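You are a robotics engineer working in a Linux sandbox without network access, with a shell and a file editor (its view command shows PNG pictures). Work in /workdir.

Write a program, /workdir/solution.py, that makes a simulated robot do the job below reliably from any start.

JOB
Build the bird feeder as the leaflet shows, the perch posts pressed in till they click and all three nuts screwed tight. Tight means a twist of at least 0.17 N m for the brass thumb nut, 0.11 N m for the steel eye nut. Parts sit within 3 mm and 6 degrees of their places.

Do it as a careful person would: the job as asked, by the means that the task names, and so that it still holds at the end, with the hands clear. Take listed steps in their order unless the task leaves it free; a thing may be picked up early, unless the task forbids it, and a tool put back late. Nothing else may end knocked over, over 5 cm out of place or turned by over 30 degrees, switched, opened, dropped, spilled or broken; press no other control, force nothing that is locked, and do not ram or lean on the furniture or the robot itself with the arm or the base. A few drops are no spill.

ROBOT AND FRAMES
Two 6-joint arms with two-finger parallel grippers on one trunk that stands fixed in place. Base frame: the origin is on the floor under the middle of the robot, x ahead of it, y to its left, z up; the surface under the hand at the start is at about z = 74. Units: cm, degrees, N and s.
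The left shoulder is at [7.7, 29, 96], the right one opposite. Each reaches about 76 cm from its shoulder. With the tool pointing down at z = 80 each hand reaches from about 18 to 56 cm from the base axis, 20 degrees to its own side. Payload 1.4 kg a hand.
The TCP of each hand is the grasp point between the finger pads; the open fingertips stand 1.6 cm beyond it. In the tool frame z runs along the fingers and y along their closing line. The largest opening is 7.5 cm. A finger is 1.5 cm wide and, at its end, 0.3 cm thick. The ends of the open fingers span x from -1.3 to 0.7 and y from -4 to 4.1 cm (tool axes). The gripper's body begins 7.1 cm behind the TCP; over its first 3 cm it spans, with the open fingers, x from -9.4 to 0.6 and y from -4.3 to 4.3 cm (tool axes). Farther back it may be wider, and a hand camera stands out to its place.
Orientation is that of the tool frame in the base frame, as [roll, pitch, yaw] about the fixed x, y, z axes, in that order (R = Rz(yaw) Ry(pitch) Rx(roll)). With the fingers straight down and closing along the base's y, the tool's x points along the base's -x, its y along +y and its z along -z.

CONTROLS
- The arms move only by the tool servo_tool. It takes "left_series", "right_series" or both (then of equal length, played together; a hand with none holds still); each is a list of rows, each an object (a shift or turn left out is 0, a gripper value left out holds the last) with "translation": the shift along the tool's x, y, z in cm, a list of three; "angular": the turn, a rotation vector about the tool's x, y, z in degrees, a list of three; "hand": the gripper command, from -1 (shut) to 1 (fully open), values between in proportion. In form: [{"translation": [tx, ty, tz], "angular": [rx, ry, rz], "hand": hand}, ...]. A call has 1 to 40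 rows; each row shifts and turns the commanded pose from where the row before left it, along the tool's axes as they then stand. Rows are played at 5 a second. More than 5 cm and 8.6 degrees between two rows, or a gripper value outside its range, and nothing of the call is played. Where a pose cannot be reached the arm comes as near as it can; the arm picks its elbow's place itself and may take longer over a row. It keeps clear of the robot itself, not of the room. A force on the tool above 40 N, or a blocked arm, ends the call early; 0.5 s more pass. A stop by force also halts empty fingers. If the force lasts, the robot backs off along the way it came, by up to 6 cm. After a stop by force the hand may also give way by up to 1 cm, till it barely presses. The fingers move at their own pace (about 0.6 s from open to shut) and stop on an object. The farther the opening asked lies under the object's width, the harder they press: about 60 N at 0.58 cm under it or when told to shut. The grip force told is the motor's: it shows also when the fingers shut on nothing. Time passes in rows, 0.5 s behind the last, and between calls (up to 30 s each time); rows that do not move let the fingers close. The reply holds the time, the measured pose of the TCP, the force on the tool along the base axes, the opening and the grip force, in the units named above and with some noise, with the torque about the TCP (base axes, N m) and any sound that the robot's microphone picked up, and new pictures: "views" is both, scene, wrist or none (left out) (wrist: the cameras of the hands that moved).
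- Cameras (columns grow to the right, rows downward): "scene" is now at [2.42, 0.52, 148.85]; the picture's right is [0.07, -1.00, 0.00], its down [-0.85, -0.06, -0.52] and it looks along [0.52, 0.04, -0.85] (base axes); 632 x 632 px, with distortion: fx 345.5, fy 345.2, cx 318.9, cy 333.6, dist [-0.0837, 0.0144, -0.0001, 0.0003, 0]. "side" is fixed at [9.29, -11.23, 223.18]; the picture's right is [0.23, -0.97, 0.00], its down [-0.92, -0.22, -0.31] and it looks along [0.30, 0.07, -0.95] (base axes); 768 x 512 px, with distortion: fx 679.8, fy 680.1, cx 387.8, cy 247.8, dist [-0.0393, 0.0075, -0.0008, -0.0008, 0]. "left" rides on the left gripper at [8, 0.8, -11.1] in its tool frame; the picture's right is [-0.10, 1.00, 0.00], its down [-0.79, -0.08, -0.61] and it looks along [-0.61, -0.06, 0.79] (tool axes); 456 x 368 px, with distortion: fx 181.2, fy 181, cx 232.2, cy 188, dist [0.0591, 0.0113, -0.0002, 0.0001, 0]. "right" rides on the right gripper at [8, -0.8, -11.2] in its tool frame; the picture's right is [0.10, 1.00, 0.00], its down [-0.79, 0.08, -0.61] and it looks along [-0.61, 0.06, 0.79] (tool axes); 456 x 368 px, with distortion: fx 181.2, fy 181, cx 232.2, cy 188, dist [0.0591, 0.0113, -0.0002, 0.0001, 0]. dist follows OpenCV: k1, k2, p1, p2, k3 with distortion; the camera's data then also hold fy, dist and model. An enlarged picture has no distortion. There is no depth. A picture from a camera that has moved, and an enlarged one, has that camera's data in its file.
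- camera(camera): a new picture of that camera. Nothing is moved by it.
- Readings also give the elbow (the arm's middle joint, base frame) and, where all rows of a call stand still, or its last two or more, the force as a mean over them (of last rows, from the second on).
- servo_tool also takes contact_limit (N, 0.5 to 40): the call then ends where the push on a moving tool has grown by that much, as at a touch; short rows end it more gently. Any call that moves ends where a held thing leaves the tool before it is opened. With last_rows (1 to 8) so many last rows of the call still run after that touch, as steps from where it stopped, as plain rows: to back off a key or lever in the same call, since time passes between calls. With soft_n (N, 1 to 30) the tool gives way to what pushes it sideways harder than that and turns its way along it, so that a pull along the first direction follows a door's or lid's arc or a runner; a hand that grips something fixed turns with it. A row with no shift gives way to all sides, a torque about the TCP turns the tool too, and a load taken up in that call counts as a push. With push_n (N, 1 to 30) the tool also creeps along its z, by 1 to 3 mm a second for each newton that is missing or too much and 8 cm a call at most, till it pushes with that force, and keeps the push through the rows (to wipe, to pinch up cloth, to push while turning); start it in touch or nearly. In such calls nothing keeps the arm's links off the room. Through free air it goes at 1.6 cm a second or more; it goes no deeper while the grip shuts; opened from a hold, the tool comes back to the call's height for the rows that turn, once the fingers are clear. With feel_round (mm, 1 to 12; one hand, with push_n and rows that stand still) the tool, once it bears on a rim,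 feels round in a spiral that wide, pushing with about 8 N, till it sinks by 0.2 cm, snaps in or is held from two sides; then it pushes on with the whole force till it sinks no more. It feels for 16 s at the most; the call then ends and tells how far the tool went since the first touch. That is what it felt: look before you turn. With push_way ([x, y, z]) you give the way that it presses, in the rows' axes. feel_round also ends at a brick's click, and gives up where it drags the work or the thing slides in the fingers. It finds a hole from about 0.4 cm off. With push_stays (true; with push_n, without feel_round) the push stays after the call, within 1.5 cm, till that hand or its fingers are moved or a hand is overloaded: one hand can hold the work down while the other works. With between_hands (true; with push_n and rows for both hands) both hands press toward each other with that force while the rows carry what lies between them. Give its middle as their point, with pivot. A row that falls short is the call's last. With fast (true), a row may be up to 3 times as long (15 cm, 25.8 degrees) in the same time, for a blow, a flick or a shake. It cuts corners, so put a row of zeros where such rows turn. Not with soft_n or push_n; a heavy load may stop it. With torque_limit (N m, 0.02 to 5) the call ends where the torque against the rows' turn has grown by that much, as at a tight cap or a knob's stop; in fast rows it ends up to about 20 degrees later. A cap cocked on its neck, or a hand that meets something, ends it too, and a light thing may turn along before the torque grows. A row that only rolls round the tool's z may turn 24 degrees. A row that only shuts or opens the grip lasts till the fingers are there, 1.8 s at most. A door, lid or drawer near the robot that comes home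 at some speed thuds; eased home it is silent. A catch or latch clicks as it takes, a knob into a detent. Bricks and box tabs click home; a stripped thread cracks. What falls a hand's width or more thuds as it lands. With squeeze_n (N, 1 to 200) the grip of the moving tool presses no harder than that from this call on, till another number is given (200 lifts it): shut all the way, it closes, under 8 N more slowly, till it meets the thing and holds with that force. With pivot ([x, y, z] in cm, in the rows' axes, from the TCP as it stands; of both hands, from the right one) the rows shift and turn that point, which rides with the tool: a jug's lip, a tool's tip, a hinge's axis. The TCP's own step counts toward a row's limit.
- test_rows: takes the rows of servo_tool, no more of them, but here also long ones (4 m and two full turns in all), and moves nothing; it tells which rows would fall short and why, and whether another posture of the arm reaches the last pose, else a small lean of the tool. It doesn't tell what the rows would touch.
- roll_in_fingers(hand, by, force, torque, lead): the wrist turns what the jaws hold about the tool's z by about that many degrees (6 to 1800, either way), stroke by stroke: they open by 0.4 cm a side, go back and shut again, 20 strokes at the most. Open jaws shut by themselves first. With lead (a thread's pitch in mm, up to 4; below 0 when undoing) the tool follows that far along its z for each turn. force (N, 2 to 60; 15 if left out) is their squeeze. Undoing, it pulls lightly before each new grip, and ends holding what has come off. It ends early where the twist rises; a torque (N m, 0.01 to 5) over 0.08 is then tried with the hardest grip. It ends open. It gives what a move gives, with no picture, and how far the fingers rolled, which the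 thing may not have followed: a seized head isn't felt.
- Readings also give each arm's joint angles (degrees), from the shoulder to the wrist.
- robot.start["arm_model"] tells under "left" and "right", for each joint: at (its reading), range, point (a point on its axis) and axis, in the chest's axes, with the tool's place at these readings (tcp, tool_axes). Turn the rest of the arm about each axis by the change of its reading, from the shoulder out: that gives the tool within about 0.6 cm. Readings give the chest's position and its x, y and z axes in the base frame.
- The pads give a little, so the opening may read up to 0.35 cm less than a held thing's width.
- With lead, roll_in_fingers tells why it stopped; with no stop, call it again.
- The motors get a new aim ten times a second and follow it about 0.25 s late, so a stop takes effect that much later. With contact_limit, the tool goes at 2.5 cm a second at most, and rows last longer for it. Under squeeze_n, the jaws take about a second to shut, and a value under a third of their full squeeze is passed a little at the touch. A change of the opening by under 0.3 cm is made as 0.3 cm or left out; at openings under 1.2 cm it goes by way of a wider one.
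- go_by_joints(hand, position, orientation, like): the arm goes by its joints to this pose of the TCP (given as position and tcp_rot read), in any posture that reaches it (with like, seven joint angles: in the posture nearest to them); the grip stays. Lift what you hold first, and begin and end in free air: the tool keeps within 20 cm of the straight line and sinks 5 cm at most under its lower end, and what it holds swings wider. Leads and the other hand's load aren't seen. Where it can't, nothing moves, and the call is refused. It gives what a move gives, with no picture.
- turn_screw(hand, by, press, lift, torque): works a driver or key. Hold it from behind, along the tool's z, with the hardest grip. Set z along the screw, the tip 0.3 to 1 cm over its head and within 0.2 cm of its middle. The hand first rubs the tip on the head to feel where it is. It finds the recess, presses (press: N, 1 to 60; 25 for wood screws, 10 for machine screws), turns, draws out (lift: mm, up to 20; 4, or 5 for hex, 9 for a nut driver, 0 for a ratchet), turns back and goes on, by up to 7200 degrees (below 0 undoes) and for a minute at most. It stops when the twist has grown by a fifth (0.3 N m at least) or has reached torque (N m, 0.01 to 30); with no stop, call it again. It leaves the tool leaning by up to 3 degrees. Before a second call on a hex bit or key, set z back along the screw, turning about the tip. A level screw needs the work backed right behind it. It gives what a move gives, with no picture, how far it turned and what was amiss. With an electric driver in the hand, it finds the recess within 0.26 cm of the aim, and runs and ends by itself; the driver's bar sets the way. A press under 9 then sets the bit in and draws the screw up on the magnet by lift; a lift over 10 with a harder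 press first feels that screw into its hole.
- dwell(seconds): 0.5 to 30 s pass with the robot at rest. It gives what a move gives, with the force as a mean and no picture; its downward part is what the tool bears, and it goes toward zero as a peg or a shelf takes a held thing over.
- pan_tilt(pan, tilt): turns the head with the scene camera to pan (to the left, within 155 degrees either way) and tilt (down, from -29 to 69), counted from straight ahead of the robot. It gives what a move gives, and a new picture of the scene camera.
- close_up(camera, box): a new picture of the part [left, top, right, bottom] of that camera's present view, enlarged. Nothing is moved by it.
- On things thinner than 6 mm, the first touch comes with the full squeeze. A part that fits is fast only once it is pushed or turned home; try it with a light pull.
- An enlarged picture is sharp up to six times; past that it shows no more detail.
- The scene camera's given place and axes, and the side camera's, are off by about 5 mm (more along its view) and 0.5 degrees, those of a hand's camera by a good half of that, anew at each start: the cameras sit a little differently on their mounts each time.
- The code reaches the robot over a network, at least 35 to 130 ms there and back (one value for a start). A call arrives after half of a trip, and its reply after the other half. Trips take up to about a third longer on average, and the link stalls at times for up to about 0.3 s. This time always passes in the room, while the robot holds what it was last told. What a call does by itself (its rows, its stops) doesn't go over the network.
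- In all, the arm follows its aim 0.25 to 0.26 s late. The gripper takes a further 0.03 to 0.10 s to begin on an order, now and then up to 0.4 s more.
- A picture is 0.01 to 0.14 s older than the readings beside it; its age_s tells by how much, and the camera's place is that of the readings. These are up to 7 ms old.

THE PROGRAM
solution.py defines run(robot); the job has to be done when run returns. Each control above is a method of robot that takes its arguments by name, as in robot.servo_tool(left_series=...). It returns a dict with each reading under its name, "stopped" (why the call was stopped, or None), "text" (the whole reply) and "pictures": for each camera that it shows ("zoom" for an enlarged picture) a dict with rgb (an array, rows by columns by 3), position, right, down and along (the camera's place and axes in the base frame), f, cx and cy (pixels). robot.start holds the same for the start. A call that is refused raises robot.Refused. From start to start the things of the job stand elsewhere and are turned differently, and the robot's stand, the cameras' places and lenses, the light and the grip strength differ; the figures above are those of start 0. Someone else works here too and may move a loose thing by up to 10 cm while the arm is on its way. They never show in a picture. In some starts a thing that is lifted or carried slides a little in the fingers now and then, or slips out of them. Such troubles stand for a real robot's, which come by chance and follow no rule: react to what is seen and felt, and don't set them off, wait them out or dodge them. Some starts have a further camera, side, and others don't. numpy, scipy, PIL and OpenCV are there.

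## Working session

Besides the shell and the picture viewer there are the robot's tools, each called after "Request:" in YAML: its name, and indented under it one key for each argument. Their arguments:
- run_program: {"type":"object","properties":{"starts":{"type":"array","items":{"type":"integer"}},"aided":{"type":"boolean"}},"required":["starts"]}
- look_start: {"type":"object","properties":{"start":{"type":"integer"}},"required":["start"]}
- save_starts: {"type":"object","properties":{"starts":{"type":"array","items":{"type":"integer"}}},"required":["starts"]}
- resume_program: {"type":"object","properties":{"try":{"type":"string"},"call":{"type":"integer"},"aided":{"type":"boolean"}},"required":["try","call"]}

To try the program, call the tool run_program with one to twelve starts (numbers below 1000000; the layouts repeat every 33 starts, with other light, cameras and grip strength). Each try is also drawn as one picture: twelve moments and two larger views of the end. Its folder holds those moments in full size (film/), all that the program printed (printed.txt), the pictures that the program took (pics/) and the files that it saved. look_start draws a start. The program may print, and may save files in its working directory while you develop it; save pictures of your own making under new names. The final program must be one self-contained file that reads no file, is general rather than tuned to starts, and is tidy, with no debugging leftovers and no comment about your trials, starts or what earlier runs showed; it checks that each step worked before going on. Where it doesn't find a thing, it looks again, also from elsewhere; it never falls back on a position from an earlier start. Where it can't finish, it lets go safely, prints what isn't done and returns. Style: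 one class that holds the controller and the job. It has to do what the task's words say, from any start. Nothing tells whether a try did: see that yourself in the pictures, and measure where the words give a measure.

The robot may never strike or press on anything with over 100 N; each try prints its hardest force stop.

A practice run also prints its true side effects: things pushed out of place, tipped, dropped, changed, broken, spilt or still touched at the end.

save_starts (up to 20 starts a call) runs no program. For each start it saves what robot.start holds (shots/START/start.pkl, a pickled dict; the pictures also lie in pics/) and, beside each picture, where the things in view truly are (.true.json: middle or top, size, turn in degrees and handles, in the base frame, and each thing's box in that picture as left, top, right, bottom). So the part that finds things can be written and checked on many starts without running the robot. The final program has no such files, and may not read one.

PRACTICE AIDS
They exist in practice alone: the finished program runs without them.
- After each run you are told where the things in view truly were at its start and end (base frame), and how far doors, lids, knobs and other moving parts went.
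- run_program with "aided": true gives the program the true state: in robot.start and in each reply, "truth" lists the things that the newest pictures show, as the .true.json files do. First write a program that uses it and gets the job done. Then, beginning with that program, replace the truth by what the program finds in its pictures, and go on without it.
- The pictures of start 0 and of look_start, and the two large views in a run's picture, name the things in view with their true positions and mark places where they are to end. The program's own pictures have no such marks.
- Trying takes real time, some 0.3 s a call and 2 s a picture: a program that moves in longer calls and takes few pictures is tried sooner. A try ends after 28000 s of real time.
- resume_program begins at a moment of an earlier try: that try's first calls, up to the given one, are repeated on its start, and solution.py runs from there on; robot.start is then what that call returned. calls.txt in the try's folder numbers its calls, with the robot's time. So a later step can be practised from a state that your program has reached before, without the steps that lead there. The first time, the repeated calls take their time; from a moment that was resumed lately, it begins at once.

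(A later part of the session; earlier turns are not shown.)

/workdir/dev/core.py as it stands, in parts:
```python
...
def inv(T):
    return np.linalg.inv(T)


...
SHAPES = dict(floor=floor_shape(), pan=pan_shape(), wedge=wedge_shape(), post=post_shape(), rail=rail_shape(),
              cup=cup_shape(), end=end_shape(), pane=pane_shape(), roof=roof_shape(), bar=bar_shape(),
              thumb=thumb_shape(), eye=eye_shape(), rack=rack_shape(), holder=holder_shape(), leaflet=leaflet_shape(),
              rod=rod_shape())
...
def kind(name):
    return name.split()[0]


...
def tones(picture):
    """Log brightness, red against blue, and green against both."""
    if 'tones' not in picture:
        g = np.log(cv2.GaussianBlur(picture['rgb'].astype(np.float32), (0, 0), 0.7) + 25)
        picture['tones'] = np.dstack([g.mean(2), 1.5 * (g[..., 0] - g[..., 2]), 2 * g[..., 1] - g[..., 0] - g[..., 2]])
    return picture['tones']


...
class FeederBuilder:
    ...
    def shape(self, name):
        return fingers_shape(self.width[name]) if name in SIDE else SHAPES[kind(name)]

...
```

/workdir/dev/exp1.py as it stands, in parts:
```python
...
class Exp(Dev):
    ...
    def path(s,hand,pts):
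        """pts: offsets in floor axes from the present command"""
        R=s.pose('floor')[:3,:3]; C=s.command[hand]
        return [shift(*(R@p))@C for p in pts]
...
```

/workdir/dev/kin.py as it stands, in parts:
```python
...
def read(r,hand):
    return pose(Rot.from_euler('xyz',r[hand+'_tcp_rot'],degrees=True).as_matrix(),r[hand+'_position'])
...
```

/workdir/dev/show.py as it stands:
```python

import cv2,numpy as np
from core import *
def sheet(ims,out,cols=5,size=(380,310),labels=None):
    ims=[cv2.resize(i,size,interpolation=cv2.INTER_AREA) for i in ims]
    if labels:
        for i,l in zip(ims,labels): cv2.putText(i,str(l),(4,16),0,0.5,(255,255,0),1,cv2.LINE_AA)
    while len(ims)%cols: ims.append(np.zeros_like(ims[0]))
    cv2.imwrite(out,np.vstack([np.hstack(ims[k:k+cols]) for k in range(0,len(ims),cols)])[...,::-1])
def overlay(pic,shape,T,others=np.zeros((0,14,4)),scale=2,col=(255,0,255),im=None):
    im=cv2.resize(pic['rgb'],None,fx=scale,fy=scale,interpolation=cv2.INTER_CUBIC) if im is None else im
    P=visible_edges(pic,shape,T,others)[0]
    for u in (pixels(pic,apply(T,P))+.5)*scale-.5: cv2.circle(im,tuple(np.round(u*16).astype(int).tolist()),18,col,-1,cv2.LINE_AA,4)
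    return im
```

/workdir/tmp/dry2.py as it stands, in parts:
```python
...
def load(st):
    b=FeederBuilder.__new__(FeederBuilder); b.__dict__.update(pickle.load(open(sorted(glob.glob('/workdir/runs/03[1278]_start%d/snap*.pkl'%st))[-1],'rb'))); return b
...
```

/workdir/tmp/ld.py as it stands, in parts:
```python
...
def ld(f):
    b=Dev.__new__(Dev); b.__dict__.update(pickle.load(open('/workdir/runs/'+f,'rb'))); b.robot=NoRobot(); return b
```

View /workdir/tmp/a.jpg

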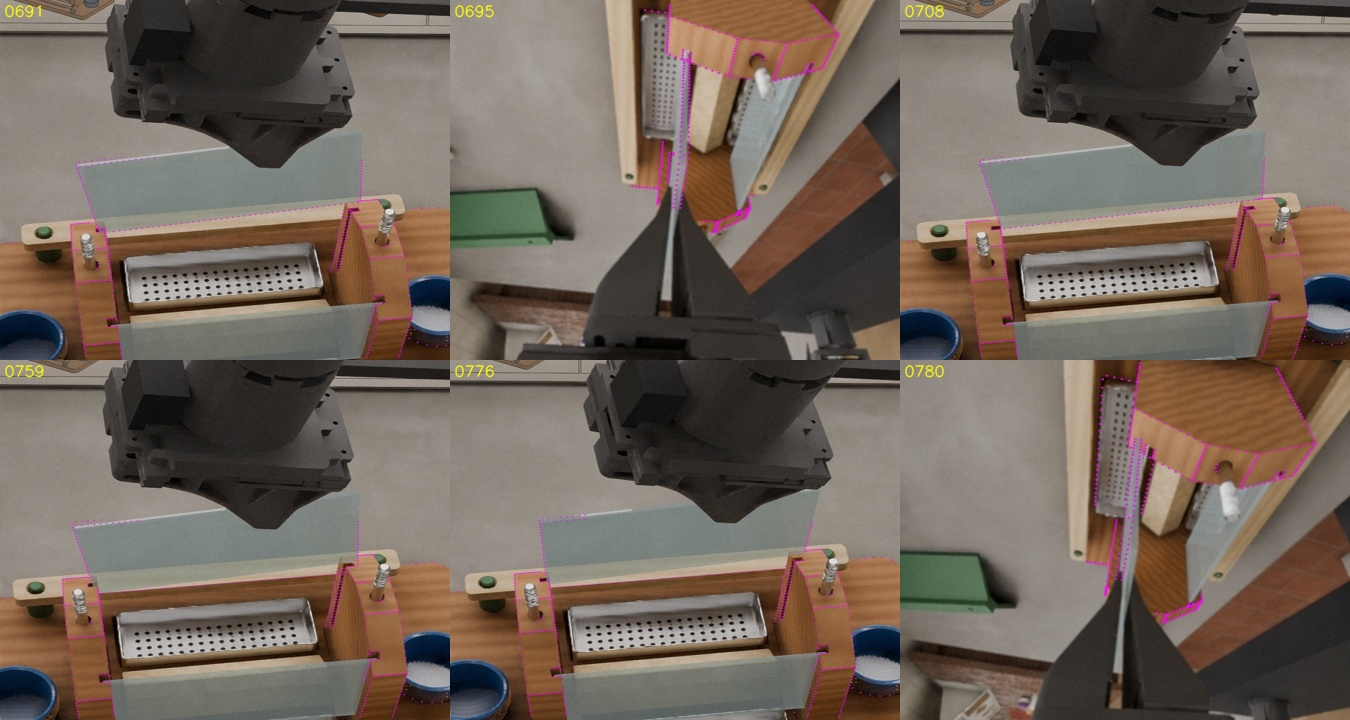

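```bash
cd /workdir && cat dev/rig.py | sed -n 1,140p; ls runs/041_start53 | head -20; ls runs/041_start53/*.pkl | wc -l
```

```text
"""dev wrapper: logging, pictures, snapshots for resume"""
from core import *
import core,sys,pickle,time,os,traceback,glob
from show import overlay
np.set_printoptions(suppress=True,linewidth=200,precision=2)
class Proxy:
    def __init__(s,robot,n=0): s.r=robot; s.n=n; s.start=robot.start; s.Refused=robot.Refused; s.t=robot.start['t']; s.log=open('moves.txt','w',buffering=1); s.w={}; s.w0=time.time()
    def __getattr__(s,k):
        def f(**a):
            w=time.time(); out=getattr(s.r,k)(**a); w=time.time()-w; s.w[k]=s.w.get(k,0)+w; s.n+=1; s.t=out.get('t',s.t)
            if k not in('close_up','test_rows'):
                hs=[h for h in SIDE if h+'_series' in a or a.get('hand')==h]
                s.log.write('%d %.1f (%.1f) %s %s rows%s %s\n'%(s.n,s.t,w,k,{x:v for x,v in a.items() if 'series' not in x},[len(a.get(h+'_series',[])) for h in hs],' '.join('%s p%s F%s M%s w%s f%s'%(h[0],out[h+'_position'],out[h+'_force'],out[h+'_ft_torque'],out[h+'_width'],out[h+'_finger_force']) for h in hs))+''.join('    '+l+'\n' for l in said(out)))
            return out
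        return f
def said(r): return [l for l in r['text'].split('\n') if l and not l.startswith(('left_','right_','chest','head','t:')) and 'joints allow' not in l and 'stops so far' not in l]
class Dev(FeederBuilder):
    k=0; keep=True; most=12; tries=4
    def note(s,*w):
        if w[0]=='fit':
            _,n,p,f=w; s.k+=1
            print('   [%d] %s %s s%.2f n%d part%.2f moved%.2f odd%.0f'%(s.k,p['camera'],n,f['score'],f['count'],f['part'],f['moved'],f.get('odd',0)))
            if s.keep:
                im=p.get('im'); p['im']=overlay(p,s.shape(n),f['pose'],s.screens(p,n),1.5,(255,0,255) if f['score']>0.38 else (255,0,0),im); p.setdefault('k',s.k)
                cv2.imwrite('f%04d.jpg'%p['k'],p['im'][...,::-1])
                if n in s.things and (s.parent[n] in SIDE or s.keep=='all'): pickle.dump(dict(pic={k:p[k] for k in('rgb','f','cx','cy','camera')},view=s.pose(s.eye(p['camera'])),poses={m:s.pose(m) for m in s.things+list(SIDE)},width=dict(s.width),name=n),open('f%04d.pkl'%p['k'],'wb'))
        elif w[0]=='around':
            _,p,sh,f,ap=w; s.k+=1; print('   [%d] %s ALL s%.2f n%d part0.00 moved%.2f odd%.0f'%(s.k,p['camera'],f['score'],f['count'],ap[0],f.get('odd',0)))
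            if s.keep: p['im']=overlay(p,sh,f['pose'],NOTHING,1.5,(0,255,255)); p.setdefault('k',s.k); cv2.imwrite('f%04d.jpg'%p['k'],p['im'][...,::-1])
        elif w[0]=='route':
            if w[1]: print('#%d %.0fs carry'%(s.robot.n,s.robot.t),w[1],'RRT' if not w[2] else 'zmax %.0f'%s.tools_at(s.carrier(w[1]),np.array(w[2]))[:,2,3].max())
        elif w[0]=='snap': s.snap(w[1:])
        elif w[0]=='move': print('#%d %.0fs'%(s.robot.n,s.robot.t),say(w[1]))
        elif w[0]=='setback': print('#%d %.0fs SETBACK'%(s.robot.n,s.robot.t),w[1],[(f.name,f.lineno) for f in traceback.extract_tb(w[1].__traceback__)[1:]] if isinstance(w[1],Trouble) else traceback.format_exc()); s.bad=getattr(s,'bad',0)+1; s.snap('setback'); assert s.bad<s.most and s.setbacks<s.tries,'enough'
        elif w[0]=='offsets':
            if str(w[1])!=getattr(s,'lastoff',''): print('      off',w[1])
            s.lastoff=str(w[1])
        elif w[0]=='hunted':
            M=w[1]; im=M['rgb'].copy(); view=inv(s.pose(s.eye(M['camera'])))
            for n in s.things: overlay(M,s.shape(n),view@s.pose(n),s.screens(M,n),1,im=im)
            cv2.imwrite('hunt%d.jpg'%s.robot.n,im[...,::-1]); print('hunted; missing',[n for n in THINGS if n not in s.things])
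        elif w[0]=='survey':
            M=w[1]; im=M['rgb'].copy(); view=inv(s.pose('scene'))
            for n in s.things: overlay(M,s.shape(n),view@s.pose(n),s.screens(M,n),1,im=im)
            cv2.imwrite('survey%d.jpg'%s.robot.n,cv2.resize(im[im.shape[0]//4:im.shape[0]*4//5],None,fx=.6,fy=.6,interpolation=cv2.INTER_AREA)[...,::-1]); print('missing',[n for n in THINGS if n not in s.things])
        else: print('#%d %.0fs'%(s.robot.n,s.robot.t),*[said({'text':x}) if isinstance(x,str) and '\n' in x else x for x in w])
    def snap(s,tag=''):
        d={k:v for k,v in s.__dict__.items() if k!='robot'}
        d['lens']={c:{k:v for k,v in p.items() if k in('rgb','f','cx','cy','dist')} for c,p in s.lens.items()}; d['reply']={k:v for k,v in s.reply.items() if k!='pictures'}
        pickle.dump(d,open('snap%04d.pkl'%s.robot.n,'wb')); print('SNAP',s.robot.n,tag,'t=%.0f wall %.0f cpu %.0f'%(s.robot.t,time.time()-s.robot.w0,time.process_time()),{k:int(v) for k,v in s.robot.w.items()})
def boot(robot,snap=None):
    sys.stdout=open('out.txt','w',buffering=1)
    if snap is None: return Dev(Proxy(robot))
    b=Dev.__new__(Dev); b.__dict__.update(pickle.load(open(snap,'rb'))); b.robot=Proxy(robot,int(snap[-8:-4])); b.__dict__.setdefault('adrift',set()); b.__dict__.setdefault('mirages',[]); return b
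def say(m): return None if m is None else 'MOVE %s %s RELAY cost %.1f w%.1f slant %.0f grasp %s'%(m['name'],m['hand'],m['cost'],m['width'],apart(m['grasp'],m['reach'])[1],m['grasp'][:3,2:].T.ravel()) if m.get('relayed') else 'MOVE %s %s %s cost %.1f w%.1f tilt %.0f slant %.0f to %s grasp at %s'%(m['name'],m['hand'],'fit' if m['goal']['fits'] else 'table',m['cost'],m['width'],180-tilt(m['target']@m['grasp']),apart(m['grasp'],m['reach'])[1],m['target'][:3,3],m['grasp'][:3,3])
calls.txt
f0001.jpg
f0003.jpg
f0004.jpg
f0006.jpg
f0008.jpg
f0009.jpg
f0011.jpg
f0013.jpg
f0014.jpg
f0015.jpg
f0016.jpg
f0016.pkl
f0017.jpg
f0018.jpg
f0019.jpg
f0021.jpg
f0021.pkl
f0022.jpg
f0022.pkl
255
```

```bash
cd /workdir && grep -n "^#86[0-9]\|^#87[0-9]\|^#88[0-9]" -A0 runs/041_start53/out.txt | head; awk '/^#869 /,/^#889 /' runs/041_start53/out.txt | cut -c1-170 | head -60
```

```text
1070:#865 1022s before closing [ 0.01 -0.03  0.01  0.01  0.   -0.  ] [-1.6, 0.1, 0.1]
1071:#866 1024s closed 0.22 0.3
--
1073:#868 1026s in hand [-0.09  0.   -0.01 -0.   -0.18  0.  ]
--
1075:#869 1026s carry pane 1 zmax 97
--
1100:#881 1040s probed 0.3 [2.5, 0.6, 5.4] [-0.15, -0.03, 0.17]
--
1120:#889 1048s probed 0.33 [1.0, 0.3, 4.6] [-0.15, 0.0, 0.02]
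#869 1026s carry pane 1 zmax 97
   [685] scene floor s0.86 n214 part0.35 moved0.00 odd0
   [686] right ALL s0.58 n660 part0.00 moved0.07 odd0
   [687] right floor s0.69 n29 part0.05 moved0.11 odd2
   [688] right end 1 s0.60 n150 part0.81 moved0.14 odd2
   [689] right end 2 s0.59 n150 part0.51 moved0.11 odd2
   [690] right pane 1 s0.65 n74 part0.51 moved0.18 odd5
   [691] scene floor s0.87 n12 part0.02 moved0.02 odd1
   [692] scene end 1 s0.70 n204 part0.61 moved0.02 odd1
   [693] scene end 2 s0.70 n144 part0.59 moved0.03 odd1
   [694] scene pane 1 s0.73 n107 part0.56 moved0.39 odd22
   [695] right floor s0.83 n21 part0.04 moved0.18 odd4
   [696] right end 1 s0.61 n144 part0.76 moved0.10 odd1
   [697] right end 2 s0.60 n113 part0.39 moved0.09 odd3
   [698] right pane 1 s0.60 n76 part0.52 moved0.16 odd3
   [699] right floor s0.00 n6 part0.00 moved0.00 odd0
   [700] right end 1 s0.64 n62 part0.33 moved0.02 odd2
   [701] right end 2 s0.00 n0 part0.00 moved0.00 odd0
   [702] right pane 1 s0.65 n35 part0.24 moved0.14 odd2
   [703] right floor s0.89 n9 part0.02 moved0.07 odd3
   [704] right end 1 s0.00 n0 part0.00 moved0.00 odd0
   [705] right end 2 s0.49 n45 part0.15 moved0.06 odd2
   [706] right pane 1 s0.66 n16 part0.11 moved0.17 odd5
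      off [ 0.04 -0.07  8.63  0.04 -0.09  8.63]
      off [ 0.01  0.03  7.7   0.01 -0.14  7.69]
#881 1040s probed 0.3 [2.5, 0.6, 5.4] [-0.15, -0.03, 0.17]
   [707] scene floor s0.88 n214 part0.35 moved0.01 odd0
   [708] scene floor s0.86 n11 part0.02 moved0.02 odd0
   [709] scene end 1 s0.68 n205 part0.62 moved0.01 odd0
   [710] scene end 2 s0.69 n142 part0.58 moved0.04 odd1
   [711] scene pane 1 s0.74 n99 part0.52 moved0.41 odd26
   [712] right floor s0.84 n11 part0.02 moved0.25 odd7
   [713] right end 1 s0.58 n146 part0.75 moved0.06 odd1
   [714] right end 2 s0.62 n101 part0.35 moved0.08 odd3
   [715] right pane 1 s0.53 n76 part0.52 moved0.14 odd2
   [716] right floor s0.00 n3 part0.00 moved0.25 odd0
   [717] right end 1 s0.61 n61 part0.31 moved0.08 odd5
   [718] right end 2 s0.00 n0 part0.00 moved0.00 odd0
   [719] right pane 1 s0.49 n37 part0.26 moved0.19 odd3
   [720] right floor s0.87 n8 part0.01 moved0.06 odd2
   [721] right end 1 s0.00 n0 part0.00 moved0.00 odd0
   [722] right end 2 s0.38 n43 part0.15 moved0.08 odd4
   [723] right pane 1 s0.66 n16 part0.11 moved0.20 odd4
      off [-0.03 -0.03  8.7  -0.03 -0.02  8.71]
      off [0.05 0.11 7.67 0.05 0.14 7.67]
#889 1048s probed 0.33 [1.0, 0.3, 4.6] [-0.15, 0.0, 0.02]
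```

```bash
cd /workdir && cat dev/show.py | head -40; cat tmp/ld.py; sed -n '/^def pane/,/^$/p;/PLACES = /,/^$/p' src/10_shapes.py; grep -n "pane" src/*.py | grep -v "^src/55" | cut -c1-200
```

```text
import cv2,numpy as np
from core import *
def sheet(ims,out,cols=5,size=(380,310),labels=None):
    ims=[cv2.resize(i,size,interpolation=cv2.INTER_AREA) for i in ims]
    if labels:
        for i,l in zip(ims,labels): cv2.putText(i,str(l),(4,16),0,0.5,(255,255,0),1,cv2.LINE_AA)
    while len(ims)%cols: ims.append(np.zeros_like(ims[0]))
    cv2.imwrite(out,np.vstack([np.hstack(ims[k:k+cols]) for k in range(0,len(ims),cols)])[...,::-1])
def overlay(pic,shape,T,others=np.zeros((0,14,4)),scale=2,col=(255,0,255),im=None):
    im=cv2.resize(pic['rgb'],None,fx=scale,fy=scale,interpolation=cv2.INTER_CUBIC) if im is None else im
    P=visible_edges(pic,shape,T,others)[0]
    for u in (pixels(pic,apply(T,P))+.5)*scale-.5: cv2.circle(im,tuple(np.round(u*16).astype(int).tolist()),18,col,-1,cv2.LINE_AA,4)
    return im
import sys,pickle,time; sys.path.insert(0,'/workdir/dev')
from rig import *
class NoRobot:
    n=0;t=0
def ld(f):
    b=Dev.__new__(Dev); b.__dict__.update(pickle.load(open('/workdir/runs/'+f,'rb'))); b.robot=NoRobot(); return b
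def pane_shape(a=6.9, b=0.15, high=7.6):
    return make_shape(prism(rectangle(a, b), 0, high, 0.3), [box((-a, a), (-b, b), (0, high))], 'glass', 0.04)

src/10_shapes.py:209:def pane_shape(a=6.9, b=0.15, high=7.6):
src/10_shapes.py:243:              cup=cup_shape(), end=end_shape(), pane=pane_shape(), roof=roof_shape(), bar=bar_shape(),
src/10_shapes.py:253:             rail=[(0, 0), (90, 0)], cup=[(0, 0), (180, 0), (90, 0)], pane=[(0, 0), (90, 0)],
src/27_grips.py:17:             pane=along((0, 2.5, 4.5), 6.8, 0.3, 0.12), thumb=[((0, 0, 0.95), X, 2.46, 0)],
src/27_grips.py:46:              pane=fitting([shift(0, v, 3.97) for v in (3.39, -3.39)], 1.4, [8.0], 6.9),
src/30_class.py:4:THINGS = ['floor', 'leaflet', 'roof', 'end 1', 'rack', 'end 2', 'pane 1', 'pane 2', 'rail 1', 'rail 2', 'holder', 'wedge',
src/30_class.py:7:MATES = dict(rail='post', end='rod', pane='end', roof='rod', bar='rod', thumb='rod', eye='bar')
src/30_class.py:11:STANDS = dict(end='rack', pane='rack', post='holder')
src/30_class.py:12:SLOTS = dict(end=[turn(2, a) @ shift(-10.6, 0, 0.6) for a in (0, 180)], pane=[shift(0, y, 0.6) for y in (2.8, -2.8)],
src/30_class.py:238:        """Whether a picture shows a pane so narrow that it tells nothing about its place within its own plane."""
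src/30_class.py:239:        return kind(name) == 'pane' and abs(unit((inv(self.pose(name)) @ self.pose(self.eye(picture['camera'])))[:3, 3] - 4 * UP)[1]) < 0.2
src/35_search.py:61:            if any(self.confirm(name, camera, [T], 0.25, 1.5, 0.4) for T in places) or (kind(name) == 'pane' and not any_way_up):
src/37_watch.py:21:        if score < 0.4 + 0.01 * min(found['odd'], 35) + 0.15 * (kind(name) in ('pane', 'rod')):
src/45_choose.py:253:        if (move and move['cost'] < 5) or kind(name) == 'pane' or not self.can_take(name):
src/60_room.py:25:        for part in [n for n in self.group(name) if n == name or (kind(n) in ('pan', 'rail', 'end', 'pane') and (n in self.seat or name == 'rack'))]:
src/60_room.py:137:        if self.parent[name] or kind(name) in ('pane', 'end'):
src/60_room.py:192:            if kind(name) == 'pane':
src/60_room.py:205:        for other in self.loose_parts() + ['holder'] if kind(name) != 'pane' else ():
src/60_room.py:221:        gone = self.loose_parts('end') + self.loose_parts('pane')
src/70_job.py:37:        names = sorted(self.loose_parts(sort), key=lambda n: (self.parent[n] != 'floor', self.pose(n)[0, 3] * (-1 if sort == 'pane' else 1)))
src/70_job.py:40:            move = next(filter(None, map(self.plan, names[:1] if sort == 'pane' else names)), None)
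src/70_job.py:78:                    again = task == self.install and (self.setbacks % 2 or arguments == ('pane',))
```

```bash
cd /workdir && cat > tools/held.py <<'EOF'
#!/usr/bin/env python3
"""held.py RUN k... -> tmp/a.jpg : picture with the filter's estimate (before the fit) of the held part, unscreened"""
import sys,glob,os,pickle,cv2; sys.path.insert(0,'/workdir/dev')
from show import *
d='/workdir/runs/'+sys.argv[1]; fs=sorted(glob.glob(d+'/f*.pkl')); ims=[]; L=[]
for k in map(int,sys.argv[2:]):
    f=[x for x in fs if int(x[-8:-4])<=k][-1]; p=pickle.load(open(f,'rb')); n=p['name']; V=inv(p['view'])
    im=overlay(p['pic'],SHAPES[kind(n)],V@p['poses'][n],scale=2); ims.append(im); L.append(f[-8:-4])
n=len(ims); cols=1 if n==1 else 2 if n<=4 else 3; w={1:1100,2:760,3:500}[cols]
sheet(ims,'/workdir/tmp/a.jpg',cols,(w,int(w*ims[0].shape[0]/ims[0].shape[1])),L)
EOF
python3 tools/held.py 041_start53 694 711 698 702
```

```text
(no output)
```

View /workdir/tmp/a.jpg

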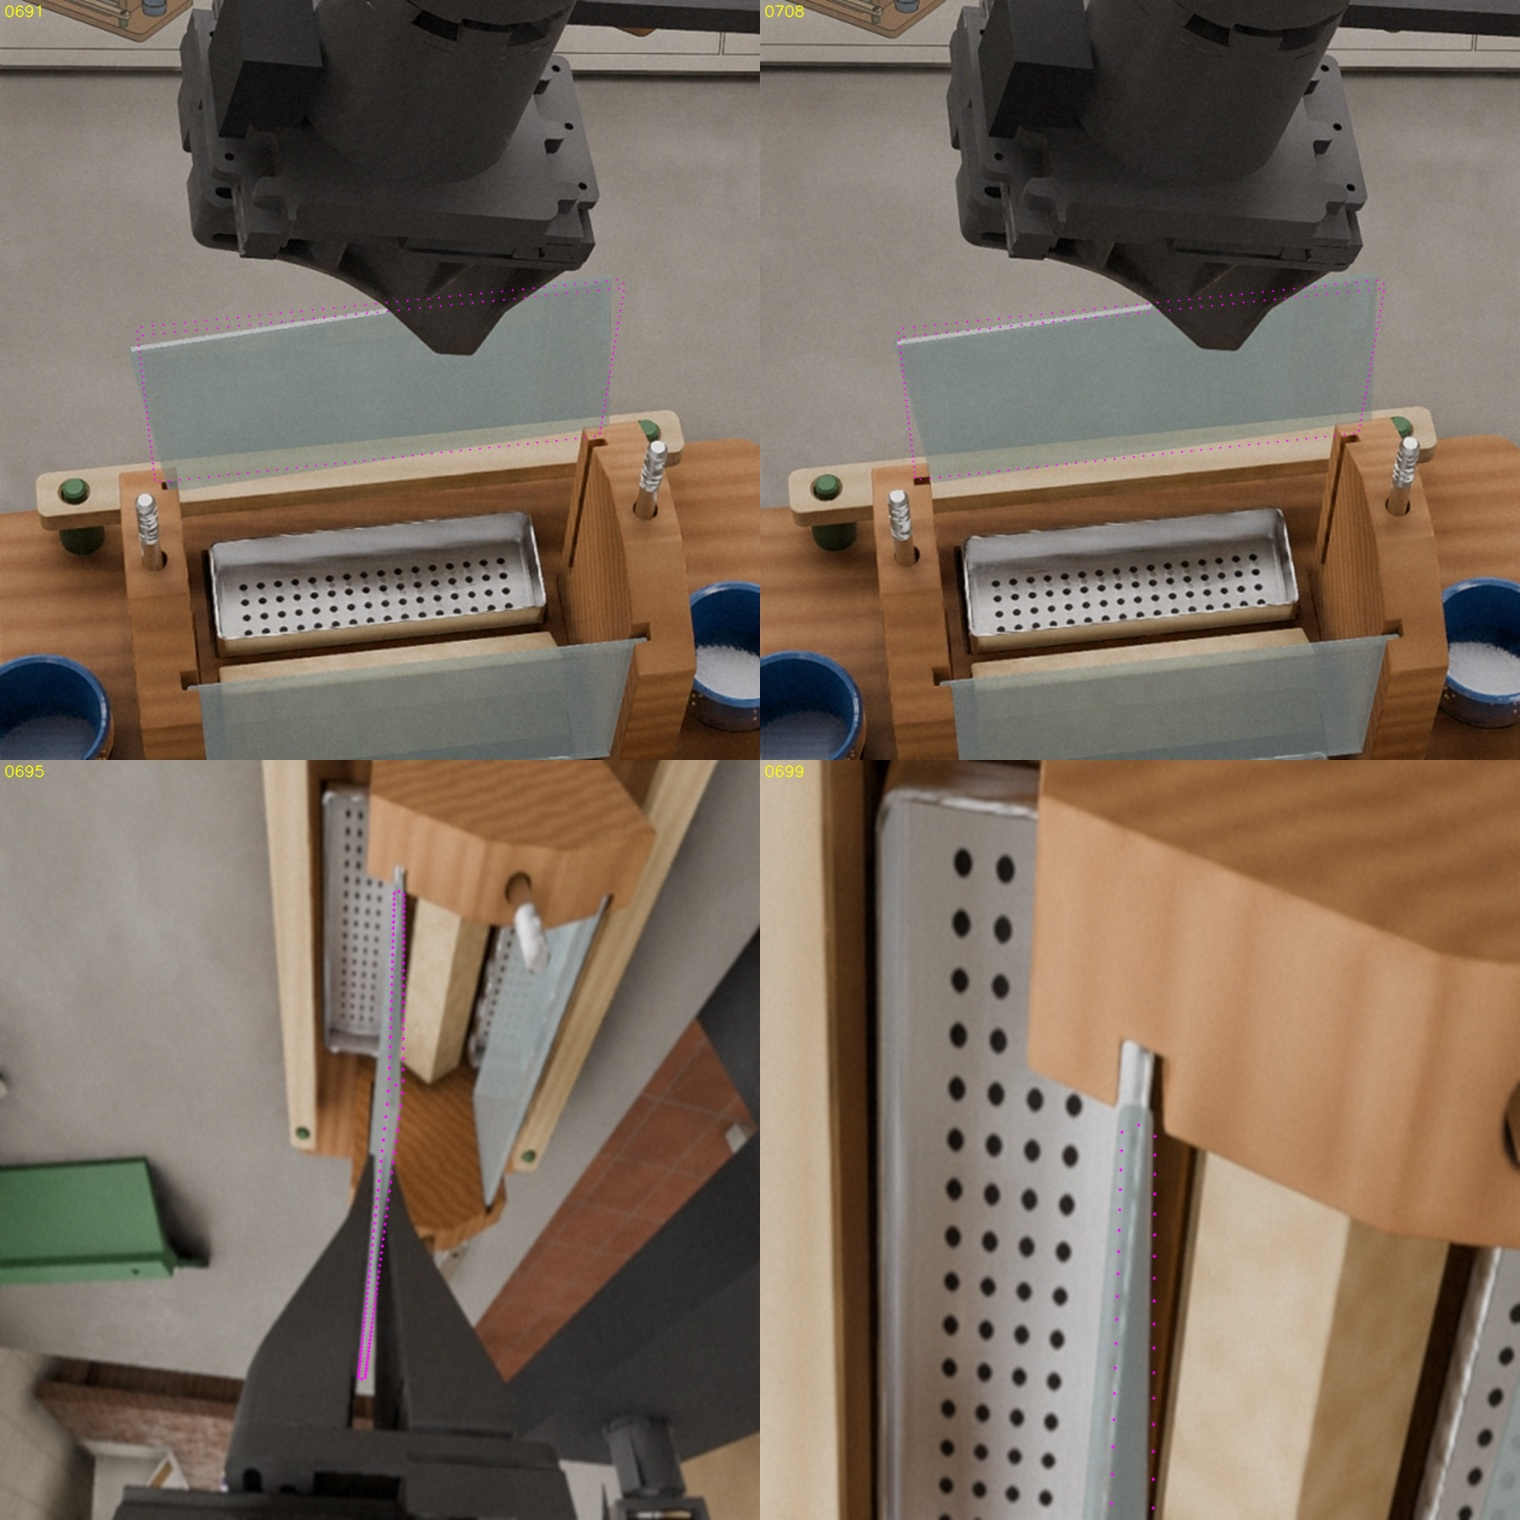

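```bash
cd /workdir && cat > tmp/tint.py <<'EOF'
import sys,glob,os,pickle,cv2; sys.path.insert(0,'/workdir/dev')
from show import *
rows=[]
for f in sorted(glob.glob('/workdir/runs/0[34]*/f*.pkl')):
    try: p=pickle.load(open(f,'rb'))
    except Exception: continue
    if kind(p['name'])=='pane': rows.append((f,p['pic']['camera']))
import collections
c=collections.Counter((f.split('/')[3],cam=='scene') for f,cam in rows); print(c)
pickle.dump(rows,open('/workdir/tmp/panes.pkl','wb'))
EOF
python3 tmp/tint.py; sed -n '/^def likeness/,/^$/p;/^COLOURS/,/^$/p' src/*.py; sed -n '/^def make_shape/,/^$/p;/^def prism/,/^$/p' src/10_shapes.py
```

```text
Counter({('041_start53', False): 86, ('033_start4', False): 51, ('041_start57', False): 42, ('041_start53', True): 34, ('041_start56', False): 27, ('033_start4', True): 21, ('041_start57', True): 21, ('033_start9', False): 19, ('033_start11', False): 16, ('036_start16', False): 16, ('041_start54', False): 16, ('041_start55', False): 16, ('041_start56', True): 16, ('041_start59', False): 16, ('033_start14', False): 12, ('033_start9', True): 11, ('041_start54', True): 11, ('036_start16', True): 10, ('041_start55', True): 10, ('041_start59', True): 10, ('033_start14', True): 9, ('033_start11', True): 8})
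COLOURS = dict(wood=((-0.15, 0.85, 0.0), (0.45, 0.25, 0.11)), pale=((0.05, 0.36, 0.05), (0.45, 0.16, 0.08)),
               brass=((0.1, 0.9, 0.28), (0.5, 0.35, 0.13)), drab=((-0.35, 0.2, 0.0), (0.5, 0.12, 0.06)),
               green=((-0.4, -0.1, 0.48), (0.45, 0.16, 0.2)), blue=((-0.5, -0.9, 0.0), (0.5, 0.35, 0.15)),
               glass=((0.0, -0.22, 0.07), (0.4, 0.14, 0.07)), steel=((0.15, -0.1, 0.0), (0.6, 0.13, 0.07)),
               paper=((0.2, -0.05, 0.0), (0.4, 0.15, 0.08)))

def likeness(relative_tones, colour):
    mean, deviation = np.array(COLOURS[colour], np.float32)
    return np.exp(-0.125 * (((relative_tones - mean) / deviation) ** 2).sum(-1) ** 2)

def prism(outline, low, high, gap, bottom=True):
    outline = np.asarray(outline, float)
    sides = np.roll(outline, -1, 0) - outline
    faces = unit(np.c_[sides[:, 1], -sides[:, 0], np.zeros(len(sides))])
    edges = rim(outline, high, gap) + (rim(outline, low, gap, -1) if bottom else [])
    for k, p in enumerate(outline):
        if faces[k] @ faces[k - 1] < 0.85:
            edges += line([*p, low], [*p, high], faces[k - 1], faces[k], min(gap, (high - low) / 14))
    return edges

def make_shape(edges, solids, colour=None, shrink=0.06):
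    """Solids are given by their corners; they hide their own edges only from `shrink` inside on."""
    solids = [np.asarray(s, float) for s in solids]
    edges = np.array(edges)
    corners = np.vstack(solids)
    within = [np.random.default_rng(0).dirichlet(np.full(len(s), 0.3), 4 * int(np.ptp(s, axis=0).sum() / 2)) @ s for s in solids]
    return dict(edges=edges, solids=np.array([hull(s) for s in solids]), pieces=solids, corners=corners, colour=colour,
                shrink=shrink, middle=(corners.min(0) + corners.max(0)) / 2, size=np.ptp(corners, axis=0),
                bounds=np.array([box(*zip(s.min(0), s.max(0))) for s in solids]), points=np.vstack([edges[::3, :3]] + within))
```

```bash
cd /workdir && cat > tmp/tint2.py <<'EOF'
import sys,glob,os,pickle,cv2; sys.path.insert(0,'/workdir/dev')
from show import *
rows=[f for f,c in pickle.load(open('/workdir/tmp/panes.pkl','rb')) if c=='scene']
import collections
by=collections.defaultdict(list)
for f in rows: by[f.split('/')[3]].append(f)
ims=[];L=[]
for r,fs in by.items():
    for f in (fs[1],fs[-2]):
        p=pickle.load(open(f,'rb')); n=p['name']
        ims.append(overlay(p['pic'],SHAPES['pane'],inv(p['view'])@p['poses'][n],scale=1)); L.append(r[4:]+' '+f[-8:-4])
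print(ims[0].shape)
sheet(ims[:20],'/workdir/tmp/a.jpg',5,(320,320),L[:20])
EOF
python3 tmp/tint2.py
```

```text
(632, 632, 3)
```

View /workdir/tmp/a.jpg

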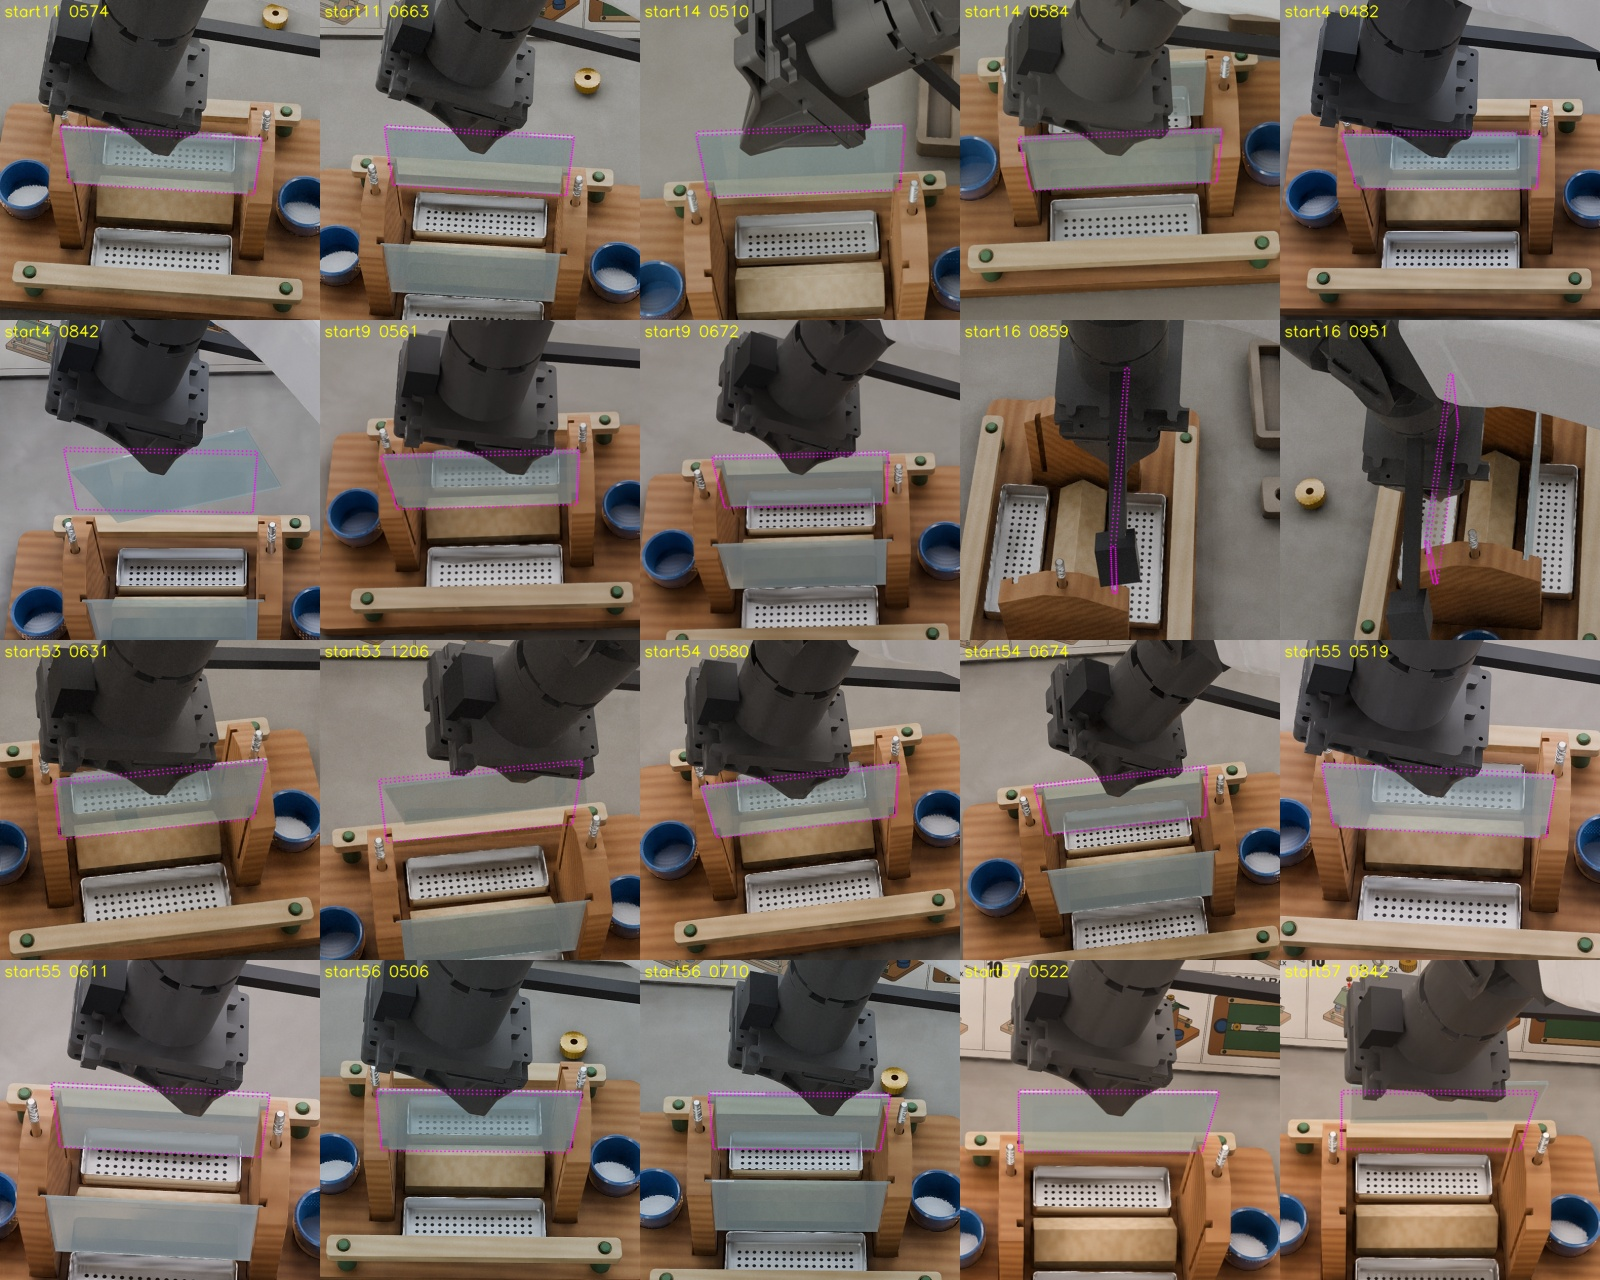

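```bash
cd /workdir && cat > tmp/tint3.py <<'EOF'
exec(open('/workdir/tmp/ld.py').read())
from show import *
import collections
rows=[f for f,c in pickle.load(open('/workdir/tmp/panes.pkl','rb')) if c=='scene']
by=collections.defaultdict(list)
for f in rows: by[f.split('/')[3]].append(f)
import matplotlib; 
EOF
python3 -c "import matplotlib" ; cat > tmp/tint3.py <<'EOF'
exec(open('/workdir/tmp/ld.py').read())
from show import *
import collections
rows=[f for f,c in pickle.load(open('/workdir/tmp/panes.pkl','rb')) if c=='scene']
by=collections.defaultdict(list)
for f in rows: by[f.split('/')[3]].append(f)
ims=[];L=[]
for r,fs in by.items():
    if r=='036_start16': continue
    tone=pickle.load(open(sorted(glob.glob('/workdir/runs/'+r+'/snap*.pkl'))[-1],'rb'))['table_tone']['scene']
    for f in (fs[1],fs[-2]):
        p=pickle.load(open(f,'rb')); t=cv2.GaussianBlur(tones(p['pic']),(0,0),1.5)-tone
        g=np.clip(128+t[...,2]*900,0,255); rb=np.clip(128+t[...,1]*300,0,255)
        ims.append(np.dstack([rb,g,255-rb]).astype(np.uint8)); L.append(r[4:]+' '+f[-8:-4])
sheet(ims[:20],'/workdir/tmp/a.jpg',5,(300,300),L[:20])
EOF
python3 tmp/tint3.py
```

```text
Traceback (most recent call last):
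  File "<string>", line 1, in <module>
    import matplotlib
ModuleNotFoundError: No module named 'matplotlib'
```

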